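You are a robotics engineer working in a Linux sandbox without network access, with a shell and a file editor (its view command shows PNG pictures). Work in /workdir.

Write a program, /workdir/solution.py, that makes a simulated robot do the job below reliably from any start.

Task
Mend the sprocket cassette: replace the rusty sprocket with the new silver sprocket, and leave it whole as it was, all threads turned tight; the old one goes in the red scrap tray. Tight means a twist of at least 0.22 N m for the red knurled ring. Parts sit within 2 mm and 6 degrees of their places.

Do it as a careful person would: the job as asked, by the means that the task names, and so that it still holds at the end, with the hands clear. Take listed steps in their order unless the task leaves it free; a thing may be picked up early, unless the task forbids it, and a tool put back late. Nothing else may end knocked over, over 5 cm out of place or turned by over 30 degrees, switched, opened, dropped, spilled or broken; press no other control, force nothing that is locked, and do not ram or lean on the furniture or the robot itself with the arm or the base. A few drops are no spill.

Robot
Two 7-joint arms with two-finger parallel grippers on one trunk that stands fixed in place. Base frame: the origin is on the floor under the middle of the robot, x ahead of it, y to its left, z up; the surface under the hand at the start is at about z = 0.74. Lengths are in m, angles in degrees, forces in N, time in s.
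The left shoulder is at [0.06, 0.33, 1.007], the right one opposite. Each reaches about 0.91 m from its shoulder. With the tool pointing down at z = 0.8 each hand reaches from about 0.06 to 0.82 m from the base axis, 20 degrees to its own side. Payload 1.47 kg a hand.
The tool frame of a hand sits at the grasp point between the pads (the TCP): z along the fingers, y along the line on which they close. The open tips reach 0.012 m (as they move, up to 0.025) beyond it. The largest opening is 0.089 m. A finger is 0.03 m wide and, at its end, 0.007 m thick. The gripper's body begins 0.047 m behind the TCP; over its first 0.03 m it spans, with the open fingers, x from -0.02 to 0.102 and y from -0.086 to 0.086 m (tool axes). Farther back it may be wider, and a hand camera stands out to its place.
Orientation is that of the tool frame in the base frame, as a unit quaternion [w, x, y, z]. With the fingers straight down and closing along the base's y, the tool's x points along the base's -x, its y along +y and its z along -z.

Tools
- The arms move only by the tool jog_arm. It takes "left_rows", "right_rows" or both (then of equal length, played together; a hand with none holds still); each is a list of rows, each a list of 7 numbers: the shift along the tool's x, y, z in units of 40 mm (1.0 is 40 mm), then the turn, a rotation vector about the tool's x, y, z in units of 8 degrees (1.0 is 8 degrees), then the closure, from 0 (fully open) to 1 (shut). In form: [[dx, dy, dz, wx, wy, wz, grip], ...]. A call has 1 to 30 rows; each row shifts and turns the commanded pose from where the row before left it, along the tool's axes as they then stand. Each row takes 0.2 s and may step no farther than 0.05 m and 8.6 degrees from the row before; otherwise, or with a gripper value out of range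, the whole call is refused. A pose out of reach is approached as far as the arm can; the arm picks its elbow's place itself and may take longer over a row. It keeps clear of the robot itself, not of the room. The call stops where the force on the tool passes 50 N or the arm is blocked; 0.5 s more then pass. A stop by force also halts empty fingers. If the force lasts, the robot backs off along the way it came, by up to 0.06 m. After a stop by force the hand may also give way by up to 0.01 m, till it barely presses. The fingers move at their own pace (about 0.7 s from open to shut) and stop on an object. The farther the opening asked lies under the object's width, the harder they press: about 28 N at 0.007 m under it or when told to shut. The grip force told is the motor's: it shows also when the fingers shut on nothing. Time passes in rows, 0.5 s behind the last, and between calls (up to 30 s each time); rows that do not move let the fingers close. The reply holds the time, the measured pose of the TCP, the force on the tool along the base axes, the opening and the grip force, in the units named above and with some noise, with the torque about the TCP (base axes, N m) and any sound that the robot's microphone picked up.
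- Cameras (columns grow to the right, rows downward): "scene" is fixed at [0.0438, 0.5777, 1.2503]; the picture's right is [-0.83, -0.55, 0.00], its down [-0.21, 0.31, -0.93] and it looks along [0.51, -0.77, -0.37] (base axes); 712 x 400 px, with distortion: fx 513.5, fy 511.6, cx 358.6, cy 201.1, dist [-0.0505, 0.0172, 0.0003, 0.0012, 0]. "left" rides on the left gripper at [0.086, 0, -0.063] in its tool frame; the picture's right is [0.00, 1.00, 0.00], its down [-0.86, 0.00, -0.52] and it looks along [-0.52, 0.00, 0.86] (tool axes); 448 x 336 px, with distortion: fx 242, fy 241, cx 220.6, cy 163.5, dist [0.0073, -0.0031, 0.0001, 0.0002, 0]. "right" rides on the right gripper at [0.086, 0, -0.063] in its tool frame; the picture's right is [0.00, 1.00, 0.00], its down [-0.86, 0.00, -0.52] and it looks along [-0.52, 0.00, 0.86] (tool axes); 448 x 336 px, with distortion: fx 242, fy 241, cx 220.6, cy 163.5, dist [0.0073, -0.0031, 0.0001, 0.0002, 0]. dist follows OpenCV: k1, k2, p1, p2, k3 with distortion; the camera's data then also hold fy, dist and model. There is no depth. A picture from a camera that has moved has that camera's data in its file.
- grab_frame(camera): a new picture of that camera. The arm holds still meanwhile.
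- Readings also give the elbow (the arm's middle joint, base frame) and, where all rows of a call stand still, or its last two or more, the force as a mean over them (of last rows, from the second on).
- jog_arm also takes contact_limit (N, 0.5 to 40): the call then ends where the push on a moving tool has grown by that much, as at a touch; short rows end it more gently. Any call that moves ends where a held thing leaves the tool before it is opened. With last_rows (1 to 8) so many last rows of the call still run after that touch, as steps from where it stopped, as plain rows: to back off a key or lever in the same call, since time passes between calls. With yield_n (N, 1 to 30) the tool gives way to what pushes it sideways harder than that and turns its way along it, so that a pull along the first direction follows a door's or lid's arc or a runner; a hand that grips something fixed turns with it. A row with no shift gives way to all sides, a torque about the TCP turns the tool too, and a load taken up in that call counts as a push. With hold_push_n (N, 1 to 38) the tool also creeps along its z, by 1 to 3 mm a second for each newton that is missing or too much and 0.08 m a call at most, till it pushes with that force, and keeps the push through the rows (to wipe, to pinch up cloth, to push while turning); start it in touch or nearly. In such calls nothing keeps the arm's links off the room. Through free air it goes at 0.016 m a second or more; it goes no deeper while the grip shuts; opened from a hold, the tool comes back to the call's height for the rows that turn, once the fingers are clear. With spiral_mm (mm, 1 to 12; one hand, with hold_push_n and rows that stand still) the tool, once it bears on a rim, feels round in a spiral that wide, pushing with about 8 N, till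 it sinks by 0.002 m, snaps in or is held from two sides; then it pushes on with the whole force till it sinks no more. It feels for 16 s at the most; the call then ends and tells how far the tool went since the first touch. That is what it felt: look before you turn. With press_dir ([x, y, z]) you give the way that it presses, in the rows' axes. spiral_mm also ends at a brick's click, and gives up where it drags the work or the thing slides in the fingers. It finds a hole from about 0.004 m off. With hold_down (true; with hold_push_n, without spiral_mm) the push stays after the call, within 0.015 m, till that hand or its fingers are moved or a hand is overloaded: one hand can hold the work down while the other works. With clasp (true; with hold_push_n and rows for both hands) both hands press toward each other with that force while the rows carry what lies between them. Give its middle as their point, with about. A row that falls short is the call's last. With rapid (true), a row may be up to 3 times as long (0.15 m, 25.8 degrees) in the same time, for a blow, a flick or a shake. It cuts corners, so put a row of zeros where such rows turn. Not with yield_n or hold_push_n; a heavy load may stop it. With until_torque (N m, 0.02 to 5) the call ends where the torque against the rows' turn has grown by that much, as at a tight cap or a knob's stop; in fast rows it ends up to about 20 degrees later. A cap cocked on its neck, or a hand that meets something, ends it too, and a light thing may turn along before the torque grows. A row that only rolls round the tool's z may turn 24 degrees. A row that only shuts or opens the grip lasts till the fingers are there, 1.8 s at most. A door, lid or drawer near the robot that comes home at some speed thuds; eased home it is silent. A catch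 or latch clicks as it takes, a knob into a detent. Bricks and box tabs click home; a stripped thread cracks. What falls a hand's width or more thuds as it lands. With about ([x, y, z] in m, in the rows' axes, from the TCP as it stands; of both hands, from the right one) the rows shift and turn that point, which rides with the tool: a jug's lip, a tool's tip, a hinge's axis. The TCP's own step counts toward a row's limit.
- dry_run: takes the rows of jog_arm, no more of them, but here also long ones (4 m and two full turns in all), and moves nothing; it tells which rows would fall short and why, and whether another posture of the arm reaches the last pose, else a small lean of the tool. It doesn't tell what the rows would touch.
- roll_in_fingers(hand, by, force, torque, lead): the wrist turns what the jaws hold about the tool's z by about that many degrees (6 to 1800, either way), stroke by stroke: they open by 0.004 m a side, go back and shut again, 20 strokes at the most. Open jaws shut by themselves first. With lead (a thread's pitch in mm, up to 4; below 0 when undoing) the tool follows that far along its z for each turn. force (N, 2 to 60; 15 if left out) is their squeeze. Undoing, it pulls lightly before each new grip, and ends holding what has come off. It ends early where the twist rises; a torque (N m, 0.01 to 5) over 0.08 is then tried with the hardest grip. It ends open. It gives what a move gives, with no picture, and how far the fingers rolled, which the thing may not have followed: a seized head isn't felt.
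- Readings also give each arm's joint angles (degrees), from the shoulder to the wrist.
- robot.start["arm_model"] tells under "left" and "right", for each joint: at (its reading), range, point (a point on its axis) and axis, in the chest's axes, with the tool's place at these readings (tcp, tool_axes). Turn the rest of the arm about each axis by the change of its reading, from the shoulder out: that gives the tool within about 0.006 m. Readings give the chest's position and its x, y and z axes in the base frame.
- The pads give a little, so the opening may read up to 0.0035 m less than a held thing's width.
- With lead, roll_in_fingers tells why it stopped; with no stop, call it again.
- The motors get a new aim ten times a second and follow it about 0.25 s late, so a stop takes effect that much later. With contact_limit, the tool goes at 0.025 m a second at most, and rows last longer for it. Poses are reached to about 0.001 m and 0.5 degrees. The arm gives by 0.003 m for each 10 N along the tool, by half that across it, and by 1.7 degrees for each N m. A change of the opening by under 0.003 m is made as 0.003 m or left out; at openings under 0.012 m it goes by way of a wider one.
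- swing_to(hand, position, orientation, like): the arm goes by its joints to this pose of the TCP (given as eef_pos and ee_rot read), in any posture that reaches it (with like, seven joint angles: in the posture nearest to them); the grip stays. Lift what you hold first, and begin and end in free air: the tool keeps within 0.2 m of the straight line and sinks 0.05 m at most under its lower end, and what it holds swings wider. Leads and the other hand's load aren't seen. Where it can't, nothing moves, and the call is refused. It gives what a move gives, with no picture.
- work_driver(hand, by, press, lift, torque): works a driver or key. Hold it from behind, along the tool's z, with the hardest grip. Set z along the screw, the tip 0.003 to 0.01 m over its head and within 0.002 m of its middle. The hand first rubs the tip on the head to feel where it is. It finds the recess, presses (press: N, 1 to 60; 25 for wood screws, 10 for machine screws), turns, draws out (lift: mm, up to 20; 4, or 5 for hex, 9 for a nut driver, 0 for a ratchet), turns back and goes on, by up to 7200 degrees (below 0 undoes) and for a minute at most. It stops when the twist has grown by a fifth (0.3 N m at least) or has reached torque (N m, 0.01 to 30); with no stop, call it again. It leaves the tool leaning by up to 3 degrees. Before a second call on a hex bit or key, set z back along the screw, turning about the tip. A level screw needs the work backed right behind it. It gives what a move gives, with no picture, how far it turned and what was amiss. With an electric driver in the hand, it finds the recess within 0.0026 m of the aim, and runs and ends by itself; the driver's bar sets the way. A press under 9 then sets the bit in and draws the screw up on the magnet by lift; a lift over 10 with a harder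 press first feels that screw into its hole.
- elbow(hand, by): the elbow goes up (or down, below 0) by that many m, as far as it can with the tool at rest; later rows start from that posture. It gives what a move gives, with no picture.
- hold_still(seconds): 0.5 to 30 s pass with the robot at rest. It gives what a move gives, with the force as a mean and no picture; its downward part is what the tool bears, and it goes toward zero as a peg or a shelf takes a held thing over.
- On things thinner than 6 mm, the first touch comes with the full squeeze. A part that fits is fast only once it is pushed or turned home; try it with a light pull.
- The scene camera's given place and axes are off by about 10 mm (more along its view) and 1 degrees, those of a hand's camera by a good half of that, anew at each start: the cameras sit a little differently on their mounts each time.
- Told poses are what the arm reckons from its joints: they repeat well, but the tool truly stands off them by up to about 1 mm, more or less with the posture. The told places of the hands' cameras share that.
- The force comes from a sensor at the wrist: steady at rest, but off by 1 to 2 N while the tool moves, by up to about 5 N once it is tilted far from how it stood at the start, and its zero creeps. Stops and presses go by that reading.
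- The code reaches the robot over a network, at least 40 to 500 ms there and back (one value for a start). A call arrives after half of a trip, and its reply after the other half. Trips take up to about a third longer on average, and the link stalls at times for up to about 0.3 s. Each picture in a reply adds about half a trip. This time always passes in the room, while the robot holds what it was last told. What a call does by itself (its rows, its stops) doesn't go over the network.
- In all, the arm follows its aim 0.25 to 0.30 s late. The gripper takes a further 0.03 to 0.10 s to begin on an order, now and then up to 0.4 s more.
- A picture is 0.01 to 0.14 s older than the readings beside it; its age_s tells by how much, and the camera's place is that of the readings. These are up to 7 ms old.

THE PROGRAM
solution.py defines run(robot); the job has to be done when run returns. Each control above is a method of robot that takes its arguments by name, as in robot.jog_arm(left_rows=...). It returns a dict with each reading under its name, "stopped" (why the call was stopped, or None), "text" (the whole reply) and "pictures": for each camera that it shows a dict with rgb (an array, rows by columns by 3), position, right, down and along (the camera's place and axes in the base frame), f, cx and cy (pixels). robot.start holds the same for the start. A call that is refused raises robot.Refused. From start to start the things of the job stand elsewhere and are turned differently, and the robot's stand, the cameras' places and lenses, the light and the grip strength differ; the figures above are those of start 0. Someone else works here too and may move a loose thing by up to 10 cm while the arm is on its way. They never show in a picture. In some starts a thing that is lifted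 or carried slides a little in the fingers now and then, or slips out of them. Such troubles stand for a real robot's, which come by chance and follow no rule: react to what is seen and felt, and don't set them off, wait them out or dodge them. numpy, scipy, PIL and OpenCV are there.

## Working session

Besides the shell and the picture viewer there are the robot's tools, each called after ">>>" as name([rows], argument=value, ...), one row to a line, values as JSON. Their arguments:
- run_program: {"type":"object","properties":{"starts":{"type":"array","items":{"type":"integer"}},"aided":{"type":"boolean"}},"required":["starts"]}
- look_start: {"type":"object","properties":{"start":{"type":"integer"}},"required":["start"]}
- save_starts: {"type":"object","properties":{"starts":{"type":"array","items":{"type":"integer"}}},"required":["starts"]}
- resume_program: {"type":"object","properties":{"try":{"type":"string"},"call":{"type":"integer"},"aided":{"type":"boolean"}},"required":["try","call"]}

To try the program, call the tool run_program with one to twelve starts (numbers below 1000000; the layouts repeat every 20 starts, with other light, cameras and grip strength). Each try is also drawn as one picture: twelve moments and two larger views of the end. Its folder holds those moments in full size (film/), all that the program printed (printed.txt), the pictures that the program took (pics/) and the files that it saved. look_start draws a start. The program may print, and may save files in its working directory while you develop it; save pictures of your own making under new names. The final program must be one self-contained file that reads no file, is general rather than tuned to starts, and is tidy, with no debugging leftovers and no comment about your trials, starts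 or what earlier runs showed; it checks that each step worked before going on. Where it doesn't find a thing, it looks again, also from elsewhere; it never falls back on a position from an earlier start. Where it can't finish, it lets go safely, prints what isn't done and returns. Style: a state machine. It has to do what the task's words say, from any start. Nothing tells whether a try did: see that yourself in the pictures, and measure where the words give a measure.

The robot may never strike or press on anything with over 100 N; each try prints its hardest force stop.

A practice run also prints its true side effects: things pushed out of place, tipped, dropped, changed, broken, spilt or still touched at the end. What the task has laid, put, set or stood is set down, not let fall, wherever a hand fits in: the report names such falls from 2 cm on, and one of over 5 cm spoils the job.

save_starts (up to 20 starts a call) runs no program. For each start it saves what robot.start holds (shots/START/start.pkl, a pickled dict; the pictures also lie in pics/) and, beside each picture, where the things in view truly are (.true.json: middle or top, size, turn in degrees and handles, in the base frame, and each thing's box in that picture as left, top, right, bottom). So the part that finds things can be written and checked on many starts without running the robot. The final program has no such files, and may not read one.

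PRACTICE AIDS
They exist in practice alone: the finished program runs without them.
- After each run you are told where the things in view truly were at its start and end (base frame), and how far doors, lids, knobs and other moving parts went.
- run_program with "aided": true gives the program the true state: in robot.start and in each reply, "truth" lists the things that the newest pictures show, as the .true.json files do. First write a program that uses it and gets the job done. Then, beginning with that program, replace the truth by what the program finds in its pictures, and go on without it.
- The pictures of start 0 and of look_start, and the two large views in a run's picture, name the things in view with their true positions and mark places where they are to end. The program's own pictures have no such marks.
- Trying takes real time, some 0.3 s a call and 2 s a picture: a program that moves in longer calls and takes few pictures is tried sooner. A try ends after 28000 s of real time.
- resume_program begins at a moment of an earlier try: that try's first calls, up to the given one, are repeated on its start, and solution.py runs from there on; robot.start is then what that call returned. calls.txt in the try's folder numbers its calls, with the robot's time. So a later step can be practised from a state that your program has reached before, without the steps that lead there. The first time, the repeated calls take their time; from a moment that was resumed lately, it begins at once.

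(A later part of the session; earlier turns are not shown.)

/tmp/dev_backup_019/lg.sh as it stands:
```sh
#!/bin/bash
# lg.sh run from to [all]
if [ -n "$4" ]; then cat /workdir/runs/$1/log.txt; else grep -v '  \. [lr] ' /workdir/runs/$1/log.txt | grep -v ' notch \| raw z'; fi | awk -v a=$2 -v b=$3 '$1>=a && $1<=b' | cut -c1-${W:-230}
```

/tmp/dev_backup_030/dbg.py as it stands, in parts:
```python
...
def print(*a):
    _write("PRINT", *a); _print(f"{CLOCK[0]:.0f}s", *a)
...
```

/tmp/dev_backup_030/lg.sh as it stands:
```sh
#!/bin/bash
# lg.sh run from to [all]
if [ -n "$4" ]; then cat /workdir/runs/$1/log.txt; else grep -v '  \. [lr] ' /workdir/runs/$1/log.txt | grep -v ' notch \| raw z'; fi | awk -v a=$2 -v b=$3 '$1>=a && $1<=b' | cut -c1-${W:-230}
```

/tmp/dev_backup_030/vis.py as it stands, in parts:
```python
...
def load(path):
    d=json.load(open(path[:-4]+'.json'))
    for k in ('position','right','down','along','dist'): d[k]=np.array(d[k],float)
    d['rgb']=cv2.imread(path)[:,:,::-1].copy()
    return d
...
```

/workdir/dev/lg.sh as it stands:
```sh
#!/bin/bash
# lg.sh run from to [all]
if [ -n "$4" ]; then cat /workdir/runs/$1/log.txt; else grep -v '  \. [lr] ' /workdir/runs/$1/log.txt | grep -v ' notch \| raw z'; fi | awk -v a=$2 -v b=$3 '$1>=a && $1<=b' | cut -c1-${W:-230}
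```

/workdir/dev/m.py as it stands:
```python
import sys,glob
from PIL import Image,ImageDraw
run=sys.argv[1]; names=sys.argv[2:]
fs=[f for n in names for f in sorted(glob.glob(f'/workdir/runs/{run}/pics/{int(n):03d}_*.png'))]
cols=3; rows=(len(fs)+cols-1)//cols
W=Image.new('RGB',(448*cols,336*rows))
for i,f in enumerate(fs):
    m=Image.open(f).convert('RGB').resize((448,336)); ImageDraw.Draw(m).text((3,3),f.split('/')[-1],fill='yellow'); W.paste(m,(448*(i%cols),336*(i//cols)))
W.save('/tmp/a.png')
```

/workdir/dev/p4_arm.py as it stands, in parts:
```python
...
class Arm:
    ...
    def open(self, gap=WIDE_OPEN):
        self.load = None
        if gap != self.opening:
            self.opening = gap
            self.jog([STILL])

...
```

```bash
cd /workdir; W=250 dev/lg.sh 038_start126 0 2000 all | grep -A48 'STATE pull black' | head -64
```

```text
 151.0 STATE pull black sprocket #96
 152.5       . r #97 4 [392.80 -131.00 940.60] -14.70 off [-0.4 0.2 0.3] J [11 -15 19 136 5 58 -139] F [-0.1 -1.00 -0.4] T [0.15 -0.02 0.] gap 48.80 0.1  
 154.3       . r #98 6 [528.90 -69.50 940.00] -39.77 off [-0.6 -0.1 -0.3] J [12 15 20 104 -6 63 -107] F [-0.1 -0.8 -0.3] T [0.12 -0.02 0.] gap 48.80 0.1  
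 155.3       . r #99 1 [528.90 -69.50 940.30] -39.77 off [-0.6 -0.1 -0.] J [12 15 20 104 -6 63 -107] F [-0.1 -1.00 -0.3] T [0.14 -0.03 0.] gap 41.60 0.  
 158.2       . r #100 12 [529.40 -69.10 910.20] -39.77 off [-0.1 0.3 7.20] J [12 17 19 106 -7 58 -106] F [-0.4 -1.10 0.6] T [0.14 -0.02 0.01] gap 41.60 0. STOP 
 158.2    touch black sprocket found-expected 0.1493
 159.2       . r #101 2 [529.20 -69.40 912.00] -39.77 off [-0.2 -0.3 -0.2] J [11 16 20 106 -6 58 -107] F [0.1 -1.00 -0.3] T [0.14 0.01 0.] gap 41.60 0.  
 160.2       . r #102 1 [529.30 -69.40 912.00] -39.77 off [-0.1 -0.3 -0.2] J [11 16 20 106 -6 58 -107] F [-0.1 -1.00 -0.3] T [0.15 -0.01 0.01] gap 63.60 0.  
 161.6       . r #103 4 [529.50 -69.30 904.20] -39.77 off [-0. 0.1 -0.6] J [11 17 19 107 -6 57 -107] F [0. -0.9 -0.1] T [0.13 -0.01 0.01] gap 63.60 0.  
 162.6       . r #104 1 [529.40 -69.40 904.00] -39.77 off [-0.1 0. -0.8] J [11 17 19 107 -6 57 -107] F [-0.2 -1.10 0.] T [0.13 0.01 0.] gap 51.60 28.00  
 164.3       . r #105 5 [529.00 -69.10 912.40] -39.77 off [-0.5 0.3 -0.4] J [11 16 20 106 -6 58 -107] F [-0.1 -0.9 -1.10] T [0.14 -0.02 0.] gap 51.60 28.00  
 165.3       . r #106 2 [529.90 -69.70 939.80] -39.77 off [0.4 -0.3 -0.5] J [11 15 20 104 -6 62 -108] F [0. -0.4 -1.20] T [0.07 0. 0.01] gap 51.60 27.50  
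 165.3       PIC 107 
 165.3    raw z -0.0003
 165.3    notch black sprocket 0.2387 -0.4074 yaw 30.49 expected 0.1541
 165.3    in hand black sprocket offset [-0.2615 0.4155 17.52] deep -0.0002 moved [0.3036 0.2093 -0.0001] 30.33 tilt 0.1385 q 0.7923 at [0.5303 -0.0695 0.9223]
 165.3    hub yaw 30.15
 169.4       . r #108 20 [529.60 -69.00 911.50] -39.77 off [0.1 0.4 11.10] J [11 17 20 106 -6 58 -107] F [-0.5 -1.00 -1.10] T [0.12 -0.02 0.01] gap 51.60 28.00 STOP 
 169.4    lowered black sprocket short 7.65
 171.2       . r #109 6 [529.50 -69.00 903.90] -39.77 off [-0.1 -0. 4.00] J [11 17 20 107 -6 57 -107] F [0.1 -0.7 -0.2] T [0.09 0.01 0.01] gap 51.60 27.80 STOP 
 171.2    lowered black sprocket short 0.0492
 171.2 PRINT the gold sprocket clings to the black sprocket
 172.3       . r #110 1 [529.50 -69.00 903.80] -39.77 off [0. 0. -0.1] J [11 17 20 107 -6 57 -107] F [0.1 -0.6 -0.3] T [0.08 0.01 0.01] gap 63.60 0.  
 172.3 STATE pull black sprocket #110
 173.3       . r #111 2 [529.60 -70.20 940.90] -39.77 off [0.1 -1.20 0.6] J [11 15 20 104 -5 62 -108] F [-0.2 -0.9 -0.4] T [0.14 -0.03 0.] gap 63.60 0.1  
 174.9       . r #112 5 [529.50 -70.20 941.00] -70.05 off [-0. -0.8 0.7] J [14 14 17 104 -4 62 -78] F [0.1 -1.00 -0.7] T [0.15 0. 0.] gap 63.60 0.  
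 175.9       . r #113 1 [529.60 -70.00 940.00] -70.05 off [0.1 -0.6 -0.3] J [14 14 17 104 -5 62 -78] F [0.4 -1.00 -0.9] T [0.15 0.05 0.01] gap 41.60 0.1  
 178.6       . r #114 12 [529.70 -70.00 909.90] -70.05 off [0.2 -0.6 6.90] J [14 16 17 107 -5 58 -77] F [-0.4 -1.20 0.4] T [0.16 -0.02 0.01] gap 41.60 0.4 STOP 
 178.6    touch black sprocket found-expected -0.1507
 179.6       . r #115 2 [529.50 -70.10 912.00] -70.05 off [-0.2 -0.1 0.1] J [14 16 17 106 -5 58 -77] F [-0.4 -0.9 -0.4] T [0.14 -0.07 0.01] gap 41.60 0.1  
 180.7       . r #116 1 [529.50 -70.10 912.00] -70.05 off [-0.2 -0.1 0.1] J [14 16 17 106 -5 58 -77] F [-0.4 -0.9 -0.4] T [0.14 -0.06 0.01] gap 63.60 0.  
 182.1       . r #117 4 [529.80 -69.00 905.10] -70.05 off [0.3 0.4 0.6] J [14 17 17 107 -6 57 -77] F [0.2 -1.20 -0.1] T [0.19 0.02 0.01] gap 63.60 0.  
 183.1       . r #118 1 [529.80 -69.20 905.10] -70.05 off [0.3 0.2 0.6] J [14 17 17 107 -6 57 -77] F [-0.4 -1.60 -0.1] T [0.19 0.05 0.01] gap 51.20 28.30  
 184.5       . r #119 3 [529.60 -68.50 910.40] -70.05 off [0.1 0.9 0.4] J [14 16 17 107 -5 58 -77] F [0.4 -0.3 -1.00] T [0.21 0. 0.] gap 51.20 28.10  
 185.5       . r #120 2 [528.00 -68.40 909.30] -64.27 off [-1.50 1.00 -0.7] J [13 16 18 107 -6 58 -83] F [-0.8 1.40 -2.50] T [0.25 0.01 -0.22] gap 51.20 27.80  
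 186.9       . r #121 4 [530.50 -69.80 909.90] -75.62 off [1.00 -0.4 -0.1] J [14 16 16 107 -6 57 -72] F [3.50 -0.6 -1.30] T [0.17 -0.06 0.17] gap 51.20 28.40  
 187.9       . r #122 2 [529.50 -69.60 909.50] -70.21 off [-0. -0.2 -0.5] J [14 16 17 107 -6 57 -77] F [0.6 0.2 -0.8] T [0.21 -0.06 -0.01] gap 51.20 28.40  
 188.9       . r #123 2 [529.50 -69.00 913.70] -70.05 off [-0. 0.4 -0.] J [14 16 17 107 -5 58 -77] F [0.6 0.4 -1.10] T [0.19 -0.05 0.01] gap 51.20 28.00  
 189.9       . r #124 2 [529.10 -69.10 940.10] -70.05 off [-0.4 0.3 -0.2] J [14 14 17 104 -5 62 -77] F [0. -0.8 -0.8] T [0.11 0. 0.] gap 51.20 27.70  
 189.9       PIC 125 
 189.9    raw z 0.6794
 189.9    notch black sprocket 0.2544 0.2813 yaw 29.91 expected 30.15
 189.9    in hand black sprocket offset [-0.5387 0.3277 18.78] deep 0.1339 moved [0.7401 -0.1296 0.1359] -0.2412 tilt 0.3658 q 0.6861 at [0.5296 -0.0695 0.9213]
 193.2       . r #126 20 [529.40 -69.00 920.70] -70.05 off [-0.1 0.4 19.40] J [14 16 17 106 -5 59 -77] F [0. -0.7 -0.5] T [0.11 -0.01 0.01] gap 51.20 27.40 STOP 
 193.2    lowered black sprocket short 15.58
 194.4       . r #127 10 [529.60 -68.90 920.60] -70.05 off [0.1 0.1 19.50] J [14 16 17 106 -5 59 -77] F [0. -0.9 -0.3] T [0.12 0.01 0.] gap 51.20 28.30 STOP 
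 194.4    lowered black sprocket short 15.49
 195.2       . r #128 1 [529.80 -68.80 920.40] -70.05 off [0.2 0.1 -0.2] J [14 16 17 106 -5 59 -77] F [-1.70 -1.80 3.70] T [0.14 0.02 0.03] gap 51.20 28.20  
 196.2       . r #129 1 [529.70 -68.70 919.80] -70.05 off [0.1 0.2 1.20] J [14 16 17 106 -5 59 -77] F [-0.1 -0.9 -0.4] T [0.13 -0.02 0.01] gap 51.20 27.80 STOP 
 196.2    pressed 14.69
 202.9       . r #130 1 [529.20 -70.00 911.10] -69.70 off [-0.5 -1.30 -8.70] J [13 14 17 110 -6 54 -77] F [0.5 -0.8 -0.1] T [0.12 0.01 0.02] gap 50.80 27.60 STOP the right tool went since the first touch: [-0.0009, -0.0008, -0.0069] | stopped in row 
 202.9    spiralled 6.02 [0.9915 -0.6941]
 202.9 PRINT the gold sprocket clings to the black sprocket
 203.9       . r #131 1 [529.10 -70.00 911.10] -69.70 off [-0.1 0. 0.] J [13 14 17 110 -6 54 -77] F [0.2 -0.9 -0.1] T [0.13 0.03 0.02] gap 64.00 0.1  
 203.9 STATE pull black sprocket #131
 204.9       . r #132 2 [528.60 -70.00 941.00] -69.64 off [-0.6 0. 0.7] J [13 14 17 104 -5 62 -78] F [0.1 -1.20 -1.00] T [0.17 0.01 0.01] gap 64.00 0.  
 206.3       . r #133 4 [529.90 -69.30 940.40] -89.84 off [0.4 0.1 0.1] J [15 15 15 104 -4 62 -58] F [-0.1 -1.40 -0.7] T [0.2 -0.03 0.01] gap 64.00 0.1  
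 207.6       . r #134 1 [529.90 -69.20 940.40] -89.84 off [0.4 0.2 0.1] J [15 15 15 104 -4 62 -58] F [-0.2 -1.40 -0.6] T [0.21 -0.04 0.01] gap 42.00 0.2  
 209.4       . r #135 12 [530.40 -68.60 919.70] -89.84 off [0.9 0.8 16.70] J [15 16 15 106 -5 59 -58] F [0.4 -0.9 0.3] T [0.11 -0.01 0.01] gap 42.40 0.2 STOP 
 209.4    touch black sprocket found-expected 9.74
 210.5       . r #136 2 [529.50 -69.00 921.30] -89.84 off [-0.9 -0.4 -0.4] J [15 16 15 105 -5 60 -58] F [-0.2 -1.00 -0.4] T [0.14 -0.03 0.01] gap 42.00 0.  
 210.5 STATE note_loss black sprocket #136
 212.1       . r #137 1 [529.60 -69.00 921.40] -89.84 off [-0.8 -0.4 -0.3] J [15 16 15 105 -5 60 -58] F [-0.3 -0.9 -0.4] T [0.12 -0.04 0.01] gap 88.80 0.1  
 212.1       PIC 138 
```

```bash
cd /workdir; for r in 022_start100 023_start100 024_start100 025_start100 026_start100 027_start100 039_start100 040_start126; do echo == $r; grep -h 'TEST\|PRINT' runs/$r/log.txt | cut -c1-230; done
```

```text
== 022_start100
 197.3 TEST plain stays
 216.3 TEST fast CLINGS
 235.0 TEST plain CLINGS
 255.2 TEST wiggle CLINGS
 274.2 TEST plain CLINGS
 293.5 TEST rock CLINGS
 312.1 TEST plain stays
 333.5 TEST shear stays
 361.7 TEST plain stays
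== 023_start100
 199.4 TEST 8 0.0411 False [('gold ', 0.891, -90.0, 0), ('rusty', 0.886, -90.0, 0)] [('gold ', 0.892, -82.0, 0), ('rusty', 0.887, -82.0, 0)] [('gold ', 0.92, -90.0, 0), ('rusty', 0.915, -90.0, 0)]
 221.5 TEST 8 0.0416 False [('gold ', 0.892, -90.0, 1), ('rusty', 0.874, -90.0, 0)] [('gold ', 0.891, -82.0, 1), ('rusty', 0.874, -90.0, 0)] [('gold ', 0.921, -90.0, 1), ('rusty', 0.874, -90.0, 0)]
 243.5 TEST 8 0.0406 False [('gold ', 0.891, -90.0, 0), ('rusty', 0.886, -90.0, 0)] [('gold ', 0.892, -82.0, 0), ('rusty', 0.887, -82.0, 1)] [('gold ', 0.92, -90.0, 1), ('rusty', 0.915, -90.0, 1)]
 266.4 TEST -8 0.0408 False [('gold ', 0.891, -90.0, 0), ('rusty', 0.874, -90.0, 0)] [('gold ', 0.891, -97.0, 0), ('rusty', 0.874, -90.0, 0)] [('gold ', 0.92, -90.0, 0), ('rusty', 0.874, -90.0, 0)]
 289.8 TEST 15 0.0413 False [('gold ', 0.891, -90.0, 0), ('rusty', 0.886, -90.0, 0)] [('gold ', 0.892, -75.0, 0), ('rusty', 0.888, -75.0, 0)] [('gold ', 0.921, -90.0, 0), ('rusty', 0.916, -90.0, 0)]
 312.8 TEST 15 0.0411 False [('gold ', 0.891, -90.0, 0), ('rusty', 0.886, -90.0, 0)] [('gold ', 0.892, -75.0, 0), ('rusty', 0.888, -75.0, 0)] [('gold ', 0.921, -90.0, 0), ('rusty', 0.916, -90.0, 0)]
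 335.8 TEST 8 0.0417 False [('gold ', 0.891, -90.0, 0), ('rusty', 0.886, -90.0, 0)] [('gold ', 0.892, -82.0, 0), ('rusty', 0.887, -82.0, 0)] [('gold ', 0.921, -90.0, 1), ('rusty', 0.916, -90.0, 1)]
 357.6 TEST 8 0.0413 False [('gold ', 0.891, -90.0, 0), ('rusty', 0.886, -90.0, 1)] [('gold ', 0.892, -82.0, 0), ('rusty', 0.887, -82.0, 1)] [('gold ', 0.921, -90.0, 0), ('rusty', 0.916, -90.0, 1)]
 380.0 TEST 8 0.0408 False [('gold ', 0.891, -90.0, 0), ('rusty', 0.886, -90.0, 0)] [('gold ', 0.892, -82.0, 0), ('rusty', 0.887, -82.0, 0)] [('gold ', 0.92, -90.0, 0), ('rusty', 0.915, -90.0, 0)]
 402.6 TEST 8 0.0408 False [('gold ', 0.891, -90.0, 0), ('rusty', 0.886, -90.0, 0)] [('gold ', 0.892, -82.0, 0), ('rusty', 0.887, -82.0, 0)] [('gold ', 0.92, -90.0, 0), ('rusty', 0.915, -90.0, 0)]
== 024_start100
 200.9 TEST 9.00 8.80 False 8.84 -0.01 | g 0.888 -90.0 r 0.883 -90.0 | g 0.888 -81.0 r 0.874 -90.0 | g 0.893 -90.0 r 0.874 -90.0
 221.4 TEST 8.00 8.40 True 1.30 -0.13 | g 0.888 -90.0 r 0.883 -90.0 | g 0.887 -89.0 r 0.883 -89.0 | g 0.894 -90.0 r 0.889 -90.0
 241.9 TEST 7.00 7.10 True 1.62 -0.04 | g 0.886 -90.0 r 0.882 -90.0 | g 0.886 -89.0 r 0.881 -89.0 | g 0.894 -90.0 r 0.889 -90.0
 263.0 TEST 6.00 5.60 True 1.64 0. | g 0.885 -90.0 r 0.88 -90.0 | g 0.885 -89.0 r 0.88 -89.0 | g 0.892 -90.0 r 0.887 -90.0
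 283.6 TEST 5.00 4.80 True 1.72 -0.02 | g 0.884 -90.0 r 0.879 -90.0 | g 0.885 -89.0 r 0.88 -89.0 | g 0.894 -90.0 r 0.874 -90.0
 304.0 TEST 4.00 4.30 True 1.78 -0.01 | g 0.884 -90.0 r 0.874 -90.0 | g 0.884 -89.0 r 0.874 -90.0 | g 0.894 -91.0 r 0.874 -90.0
 327.3 TEST 10.00 10.00 True 1.67 0. | g 0.889 -90.0 r 0.884 -90.0 | g 0.889 -89.0 r 0.884 -89.0 | g 0.893 -90.0 r 0.888 -90.0
 348.9 TEST 8.00 7.70 False 8.83 0. | g 0.887 -90.0 r 0.874 -90.0 | g 0.888 -81.0 r 0.874 -90.0 | g 0.894 -90.0 r 0.874 -90.0
 369.4 TEST 7.00 7.10 True 1.65 -0.03 | g 0.886 -90.0 r 0.881 -90.0 | g 0.887 -89.0 r 0.882 -89.0 | g 0.894 -90.0 r 0.889 -90.0
 390.2 TEST 9.00 9.20 True 1.30 0.01 | g 0.889 -90.0 r 0.884 -90.0 | g 0.888 -89.0 r 0.883 -89.0 | g 0.893 -90.0 r 0.888 -90.0
== 025_start100
 205.3 TEST slow deep 3.96 [54.80 27.90] 0.0:0.0 0.7:0.0 0.7:0.1 1.7:0.1 2.7:-0.3 2.7:-0.2 3.4:-0.1 | g 0.886 r 0.874
 230.8 TEST slow deep 4.56 [54.80 27.70] 1.1:0.1 1.1:-0.1 1.7:-0.1 2.7:-0.7 2.6:-0.6 3.4:-0.8 3.3:-0.6 | g 0.887 r 0.882
 256.8 TEST slow deep 3.66 [55.20 28.20] 0.0:0.3 0.8:0.0 0.7:0.0 1.7:0.1 1.6:0.1 2.4:-0.4 3.3:-0.5 | g 0.886 r 0.882
 268.8 TEST notouch deep 3.46 [54.80 27.80]  | g 0.886 r 0.881
 279.5 TEST notouch deep 2.66 [54.80 28.40]  | g 0.886 r 0.882
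 290.3 TEST notouch deep 2.46 [54.80 27.90]  | g 0.887 r 0.88
 301.6 TEST notouch deep 3.86 [55.20 27.90]  | g 0.886 r 0.881
 312.6 TEST notouch deep 3.16 [55.20 28.40]  | g 0.886 r 0.881
== 026_start100
 198.2 TEST shift 11.40 [0.3 0.1 -0.3] | g 0.892 -90.0 t0 r 0.874 -90.0 t0 | g 0.891 -90.0 t0 r 0.874 -90.0 t0
 217.3 TEST shift 12.00 [-2.80 -2.00 -0.3] | g 0.891 -90.0 t0 r 0.886 -90.0 t0 | g 0.891 -90.0 t0 r 0.886 -90.0 t0
 236.6 TEST shift 12.00 [-4.30 -1.10 0.9] | g 0.891 -90.0 t0 r 0.887 -90.0 t0 | g 0.891 -90.0 t0 r 0.886 -90.0 t0
 256.4 TEST shift 11.50 [-4.40 -4.50 0.6] | g 0.891 -90.0 t0 r 0.886 -90.0 t0 | g 0.891 -90.0 t0 r 0.886 -90.0 t0
 275.7 TEST shift 12.40 [-5.30 -3.40 2.40] | g 0.892 -90.0 t0 r 0.887 -90.0 t0 | g 0.892 -90.0 t0 r 0.887 -90.0 t0
 294.9 TEST shift 12.60 [0.7 0.1 -0.3] | g 0.891 -90.0 t0 r 0.887 -90.0 t0 | g 0.892 -90.0 t0 r 0.874 -90.0 t0
 314.6 TEST shift 12.20 [-3.00 -3.30 0.8] | g 0.891 -90.0 t0 r 0.886 -90.0 t0 | g 0.891 -90.0 t0 r 0.886 -90.0 t0
 331.8 TEST twist 8.60 -0.65 | g 0.888 -90.0 t0 r 0.883 -90.0 t0 | g 0.888 -91.0 t0 r 0.883 -91.0 t0
 370.4 TEST twist 9.10 -0.01 | g 0.889 -90.0 t0 r 0.884 -90.0 t0 | g 0.888 -91.0 t0 r 0.874 -90.0 t0
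 389.7 TEST twist 8.80 -0.71 | g 0.888 -91.0 t0 r 0.883 -91.0 t0 | g 0.888 -91.0 t0 r 0.883 -91.0 t0
 415.4 TEST twist 9.10 0. | g 0.889 -90.0 t0 r 0.874 -91.0 t0 | g 0.888 -90.0 t0 r 0.874 -91.0 t0
 434.8 TEST twist 8.60 -0.68 | g 0.888 -90.0 t0 r 0.883 -90.0 t0 | g 0.888 -91.0 t0 r 0.883 -91.0 t0
 457.8 TEST twist 9.70 0.01 | g 0.889 -90.0 t0 r 0.884 -90.0 t0 | g 0.889 -91.0 t0 r 0.874 -90.0 t0
 478.9 TEST twist 9.80 0.02 | g 0.888 -91.0 t0 r 0.874 -90.0 t0 | g 0.889 -90.0 t0 r 0.874 -90.0 t0
== 027_start100
 198.2 TEST twist 10.40 -0.01 | g 0.89 -90.0 t0 r 0.874 -90.0 t0 | g 0.89 -90.0 t0 r 0.874 -90.0 t0
 217.6 TEST twist 10.60 -0.79 | g 0.89 -90.0 t0 r 0.885 -90.0 t0 | g 0.89 -94.0 t0 r 0.874 -90.0 t0
 243.1 TEST twist 10.80 -0.77 | g 0.889 -90.0 t0 r 0.885 -90.0 t0 | g 0.89 -93.0 t0 r 0.874 -90.0 t0
 270.1 TEST twist 10.40 -0.71 | g 0.889 -90.0 t0 r 0.884 -90.0 t0 | g 0.89 -91.0 t1 r 0.885 -91.0 t1
 295.8 TEST twist 10.80 -0.01 | g 0.89 -90.0 t0 r 0.885 -90.0 t0 | g 0.89 -92.0 t0 r 0.874 -89.0 t0
 322.5 TEST twist 10.30 0. | g 0.89 -89.0 t0 r 0.885 -89.0 t0 | g 0.89 -90.0 t0 r 0.874 -89.0 t0
 342.9 TEST twist 10.50 -0.7 | g 0.889 -90.0 t0 r 0.884 -90.0 t0 | g 0.889 -91.0 t0 r 0.884 -91.0 t1
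 367.7 TEST twist 10.00 -0.75 | g 0.889 -90.0 t0 r 0.884 -90.0 t0 | g 0.89 -93.0 t0 r 0.874 -91.0 t0
 392.0 TEST twist 10.30 0. | g 0.889 -90.0 t0 r 0.884 -90.0 t0 | g 0.89 -90.0 t0 r 0.874 -90.0 t0
 411.9 TEST twist 10.10 0. | g 0.89 -90.0 t0 r 0.874 -90.0 t0 | g 0.889 -90.0 t0 r 0.874 -90.0 t0
 429.5 TEST shift 11.20 [-8.90 -7.10 2.60] | g 0.89 -90.0 t0 r 0.885 -90.0 t0 | g 0.89 -90.0 t0 r 0.884 -90.0 t4
 448.6 TEST shift 10.60 [-9.70 -4.90 2.10] | g 0.89 -90.0 t0 r 0.885 -90.0 t0 | g 0.89 -90.0 t0 r 0.885 -90.0 t0
 467.8 TEST shift 10.30 [-10.40 -2.80 1.70] | g 0.89 -90.0 t0 r 0.885 -90.0 t0 | g 0.89 -90.0 t0 r 0.885 -90.0 t0
 487.5 TEST shift 11.00 [0.3 -0.4 -0.3] | g 0.891 -90.0 t0 r 0.874 -90.0 t0 | g 0.89 -90.0 t0 r 0.874 -90.0 t0
 506.8 TEST shift 10.90 [-11.90 -6.40 2.40] | g 0.89 -90.0 t0 r 0.885 -90.0 t0 | g 0.89 -90.0 t0 r 0.885 -90.0 t0
 526.1 TEST shift 11.30 [0.6 -0.2 -0.4] | g 0.89 -90.0 t1 r 0.874 -91.0 t0 | g 0.89 -90.0 t1 r 0.874 -91.0 t0
== 039_start100
 198.4 TEST hold4 8.70 [-0.01 False] | g 0.888 -90.0 t0 r 0.874 -90.0 t0 | g 0.894 -86.0 t0 r 0.874 -90.0 t0 14.30 54.80
 219.2 TEST hold4 8.60 [-0.64 False] | g 0.888 -90.0 t0 r 0.883 -90.0 t0 | g 0.887 -89.0 t0 r 0.883 -89.0 t0 8.50 55.20
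 220.6 PRINT the right arm did not get where it was sent
== 040_start126
 166.4 TEST hold4 3.00 [0.01 False] | b 0.887 -90.0 t0 g 0.882 -90.0 t0 | b 0.893 -86.0 t0 g 0.879 -89.0 t0 9.30 52.00
 185.1 TEST hold4 3.20 [0.01 False] | b 0.887 -90.0 t0 g 0.879 -90.0 t0 | b 0.894 -86.0 t0 g 0.879 -90.0 t0 9.60 51.60
 204.0 TEST hold4 3.30 [-0.22 False] | b 0.888 -90.0 t0 g 0.882 -90.0 t3 | b 0.893 -86.0 t2 g 0.884 -89.0 t12 9.20 51.60
 224.3 TEST hold4 3.50 [-0.34 False] | b 0.888 -90.0 t0 g 0.882 -90.0 t1 | b 0.894 -86.0 t0 g 0.879 -90.0 t0 9.80 51.60
 243.5 TEST hold4 3.60 [-0.43 False] | b 0.888 -90.0 t0 g 0.883 -90.0 t0 | b 0.89 -88.0 t0 g 0.885 -88.0 t0 5.40 51.60
 263.4 PRINT the black sprocket slipped out of the fingers
```

```bash
cd /workdir; python3 dev/m.py 038_start130 198 210 211 216 218 221 223 225 229 231 233 237; cat dev/t7.py
```

```text
exec(open('/workdir/solution.py').read()); exec(open('/workdir/dev/off.py').read())
import re
def log(*a): _print(*[_fmt(x) for x in a])
def views_of(run):
    fs=[f for f in sorted(glob.glob(f'runs/{run}/pics/*.png')) if '000_' not in f][1:7]; out=[]
    side='left' if 'left' in fs[0] else 'right'
    for f in fs:
        p=loadpic(f); a=Arm.__new__(Arm); a.place,a.axes=toolpose(p); a.gap=0.0889; a.mount=np.zeros(6); a.calibrated=False; a.load=None
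        out.append(a.view(p))
    return out
ring=Ring(); big=Sprocket("largest sprocket", "grey", 24, 0.0502, -0.0373)
```

View /tmp/a.png

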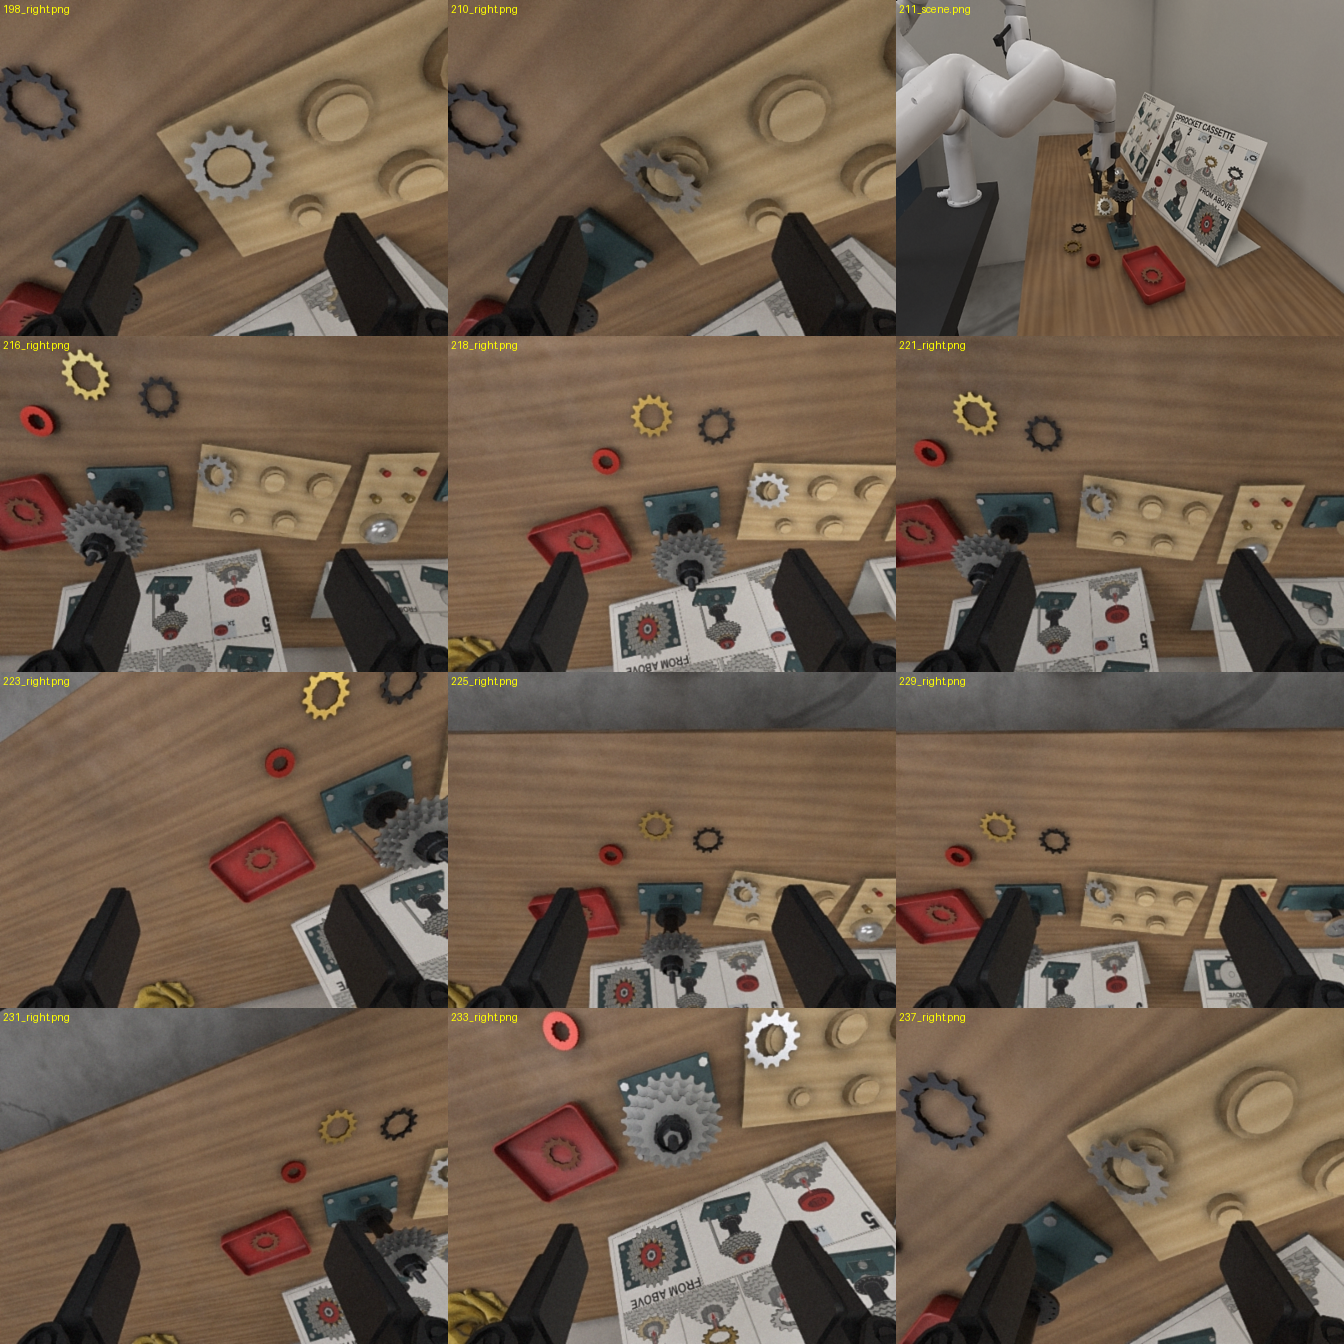

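```bash
cd /workdir; grep -n 'STOP' runs/038_start128/log.txt | grep -i 'force\|blocked' | cut -c1-330 | head; W=260 dev/lg.sh 038_start128 0 2000 | grep 'PRINT\|STATE\|seen \|on hub' | tail -40
```

```text
435: 627.6       . l #326 9 [720.60 93.30 803.50] 45.28 off [90.40 13.10 -146.90] J [18 61 3 50 -3 70 -114] F [4.80 -1.30 -1.70] T [0.08 0.19 0.06] gap 88.80 0.1 STOP stops so far: 1, the hardest at 74 N | stopped in row 4 (left hand): the force on the tool passed its limit at 74 N (the readings are from after the stop); the com
438: 629.9       . l #327 5 [714.20 95.00 798.40] 45.12 off [-6.40 1.70 -120.10] J [19 75 3 24 -3 88 -114] F [103.80 -37.40 -30.40] T [2.04 5.00 -0.08] gap 88.80 0. STOP stops so far: 2, the hardest at 136 N | stopped in row 4 (left hand): the force on the tool passed its limit at 136 N (the readings are from after the stop); th
453: 639.3       . l #332 5 [714.60 97.30 798.80] 44.75 off [0. 0.1 -141.60] J [20 76 0 22 -2 89 -115] F [102.60 -36.70 -27.40] T [1.82 4.63 0.17] gap 88.80 0.1 STOP left hand out of reach, approached as far as the arm can: row 1 (row 1: the arm is stretched; short by 0.012 m and 0.0 degrees) | stops so far: 3, the hardest at 13
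 290.2 STATE fit silver sprocket #176
 301.9 STATE check_seat silver sprocket #183
 311.1 STATE fetch gold sprocket #191
 316.5    seen gold sprocket [397.62 279.97 745.04] -91.20 0. 0.9895 yaw 298.41 288.80 lean [0. 0.] room 0.1983
 331.2 STATE fit gold sprocket #204
 342.7 STATE check_seat gold sprocket #210
 351.9 STATE fetch black sprocket #218
 356.6    seen black sprocket [430.38 196.05 745.02] 149.14 0. 0.9176 yaw 298.92 289.14 lean [0. 0.] room 0.1124
 371.4 STATE fit black sprocket #231
 375.7 PRINT the black sprocket slipped out of the fingers
 375.7 STATE note_loss black sprocket #233
 377.0 STATE fetch black sprocket #236
 386.4    on hub None
 438.8 PRINT the black sprocket is not in sight
 438.8 STATE fetch black sprocket #260
 443.8    on hub None
 496.9 PRINT the black sprocket is not in sight
 496.9 STATE fetch black sprocket #282
 502.1    on hub None
 556.6 PRINT the black sprocket is not in sight
 556.6 STATE fetch black sprocket #305
 561.8    on hub None
 624.7 PRINT the left arm did not get where it was sent
 624.7 STATE fetch black sprocket #323
 627.6 PRINT the left arm did not get where it was sent
 627.6 STATE fetch black sprocket #326
 629.9 PRINT the left arm did not get where it was sent
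 629.9 STATE fetch black sprocket #327
 631.7 PRINT the left arm did not get where it was sent
 631.7 STATE fetch black sprocket #328
 633.9 PRINT the left arm did not get where it was sent
 633.9 STATE fetch black sprocket #329
 635.3 PRINT the left arm did not get where it was sent
 635.3 STATE fetch black sprocket #330
 638.3 PRINT the left arm did not get where it was sent
 638.3 STATE fetch black sprocket #331
 639.3 PRINT the left arm did not get where it was sent
 639.3 STATE give_up black sprocket #332
 642.5 PRINT the left arm did not get where it was sent
 642.5 PRINT Not done: the black sprocket is not on the hub; the red ring is not on the hub; the ring is not tightened.
```

```bash
cd /workdir; sed -n 424,436p runs/038_start128/log.txt | cut -c1-330; grep -m1 '  hub ' runs/038_start128/log.txt; ls runs/038_start128/pics/*.png | sed 's/.*pics\///' | awk '$1>"270" && $1<"310"' | tr '\n' ' '
```

```text
 586.8       PIC 317 
 596.6       . l #318 30 [436.50 80.70 1004.20] 14.93 off [-0.5 0.7 1.00] J [25 -5 8 116 1 69 -132] F [-0.1 0.2 0.5] T [-0.04 -0.04 -0.01] gap 88.80 0.  
 603.4       . l #319 30 [513.40 82.10 989.70] 24.24 off [0. 0.5 2.00] J [23 8 6 103 -1 69 -127] F [-0.3 0. 0.5] T [-0.01 -0.05 0.] gap 88.80 0.1  
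 610.1       . l #320 30 [589.10 83.50 974.50] 33.46 off [-0.6 -0.2 0.8] J [22 22 4 87 -2 71 -121] F [-0.3 0.2 0.5] T [-0.03 -0.05 0.] gap 88.80 0.2  
 616.8       . l #321 30 [665.20 84.50 959.20] 42.56 off [-0.8 -0.9 1.50] J [20 39 2 62 -1 78 -115] F [-0.7 0. 0.3] T [0.01 -0.1 0.] gap 88.80 0.  
 623.5       . l #322 30 [742.80 85.90 765.60] 52.21 off [1.60 -1.30 2.90] J [19 76 2 28 -2 75 -108] F [-1.80 0.3 3.10] T [-0.02 -0.14 -0.01] gap 89.30 0.1  
 624.7       . l #323 2 [743.10 86.40 766.00] 52.21 off [-2.20 0.5 0.4] J [19 77 2 27 -2 76 -108] F [-1.70 0.1 2.80] T [-0.06 -0.16 -0.01] gap 89.30 0.1  
 624.7 PRINT the left arm did not get where it was sent
 624.7 STATE fetch black sprocket #323
 625.6       . l #324 2 [742.90 86.30 765.70] 52.21 off [-2.20 -0.3 3.70] J [19 77 2 27 -2 76 -108] F [-1.50 0.3 2.60] T [-0.05 -0.13 -0.02] gap 89.30 0.  left hand out of reach, approached as far as the arm can: row 1 (row 1: the arm is stretched; short by 0.006 m and 1.0 degrees)
 625.6       PIC 325 
 627.6       . l #326 9 [720.60 93.30 803.50] 45.28 off [90.40 13.10 -146.90] J [18 61 3 50 -3 70 -114] F [4.80 -1.30 -1.70] T [0.08 0.19 0.06] gap 88.80 0.1 STOP stops so far: 1, the hardest at 74 N | stopped in row 4 (left hand): the force on the tool passed its limit at 74 N (the readings are from after the stop); the command
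 627.6 PRINT the left arm did not get where it was sent
  36.3    hub [630.24 80.16] top 894.44 phase 0.042
270_left.png 274_left.png 275_scene.png 279_left.png 281_left.png 283_left.png 286_left.png 288_left.png 290_left.png 292_left.png 295_left.png 297_left.png 299_left.png 301_left.png 304_left.png 306_left.png 308_left.png 
```

```bash
cd /workdir; python3 dev/m.py 038_start128 274 275 279 281 283 286 290 295 297; ls shots | head -30 | tr '\n' ' '; python3 - <<'E'
import json,glob,math
for s in range(20):
    T={}
    for f in glob.glob(f'/workdir/shots/{s}/pics/*.true.json'):
        d=json.load(open(f)); d=d if isinstance(d,list) else d.get('things',d)
        for x in d:
            T[x['name']]=x
    def p(w):
        for n,x in T.items():
            if w in n: return x.get('centre') or x.get('top')
    out=[]
    for w in ('knurled','silver','red scrap'):
        c=p(w)
        out.append('none' if c is None else f"{w} {c[0]:.2f},{c[1]:.2f} L{math.hypot(c[0]-.06,c[1]-.33):.3f} R{math.hypot(c[0]-.06,c[1]+.33):.3f}")
    print(s,' | '.join(out))
E
```

```text
0 1 10 11 12 13 14 15 16 17 18 19 2 3 4 5 6 7 8 9 0 knurled 0.53,-0.07 L0.617 R0.537 | silver 0.50,0.05 L0.523 R0.586 | red scrap 0.45,-0.22 L0.668 R0.402
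1 knurled 0.68,0.08 L0.669 R0.743 | silver 0.61,0.24 L0.559 R0.791 | red scrap 0.57,-0.09 L0.661 R0.566
2 knurled 0.58,0.08 L0.577 R0.662 | silver 0.54,0.23 L0.493 R0.742 | red scrap 0.56,-0.14 L0.689 R0.533
3 knurled 0.48,-0.02 L0.547 R0.522 | silver 0.36,0.12 L0.371 R0.542 | red scrap 0.44,-0.21 L0.657 R0.396
4 knurled 0.48,0.08 L0.489 R0.587 | silver 0.46,0.23 L0.415 R0.691 | red scrap 0.37,-0.00 L0.456 R0.454
5 knurled 0.53,-0.07 L0.617 R0.537 | silver 0.50,0.06 L0.517 R0.585 | red scrap 0.48,-0.28 L0.748 R0.427
6 knurled 0.53,-0.07 L0.617 R0.537 | silver 0.47,0.05 L0.498 R0.561 | none
7 knurled 0.58,-0.02 L0.627 R0.605 | silver 0.58,0.10 L0.566 R0.677 | none
8 knurled 0.63,0.08 L0.622 R0.702 | silver 0.55,0.20 L0.508 R0.720 | red scrap 0.51,-0.04 L0.584 R0.539
9 knurled 0.58,0.08 L0.577 R0.662 | silver 0.57,0.21 L0.524 R0.745 | red scrap 0.55,-0.11 L0.658 R0.542
10 knurled 0.63,-0.02 L0.669 R0.649 | silver 0.60,0.13 L0.577 R0.707 | none
11 knurled 0.68,-0.02 L0.712 R0.693 | silver 0.52,0.09 L0.516 R0.623 | none
12 knurled 0.63,-0.02 L0.669 R0.649 | silver 0.58,0.11 L0.562 R0.677 | none
13 knurled 0.58,-0.02 L0.627 R0.605 | silver 0.42,0.07 L0.441 R0.540 | none
14 knurled 0.48,0.03 L0.516 R0.553 | silver 0.40,0.17 L0.377 R0.610 | none
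15 knurled 0.58,0.03 L0.600 R0.632 | silver 0.53,0.18 L0.491 R0.692 | red scrap 0.48,-0.16 L0.646 R0.458
16 knurled 0.68,0.08 L0.669 R0.743 | silver 0.63,0.21 L0.581 R0.789 | none
17 knurled 0.48,0.08 L0.489 R0.587 | silver 0.40,0.21 L0.358 R0.633 | red scrap 0.48,-0.14 L0.637 R0.464
18 knurled 0.63,0.08 L0.622 R0.702 | silver 0.57,0.18 L0.530 R0.721 | none
19 knurled 0.53,-0.07 L0.617 R0.537 | silver 0.44,0.06 L0.468 R0.541 | red scrap 0.55,-0.23 L0.741 R0.496
```

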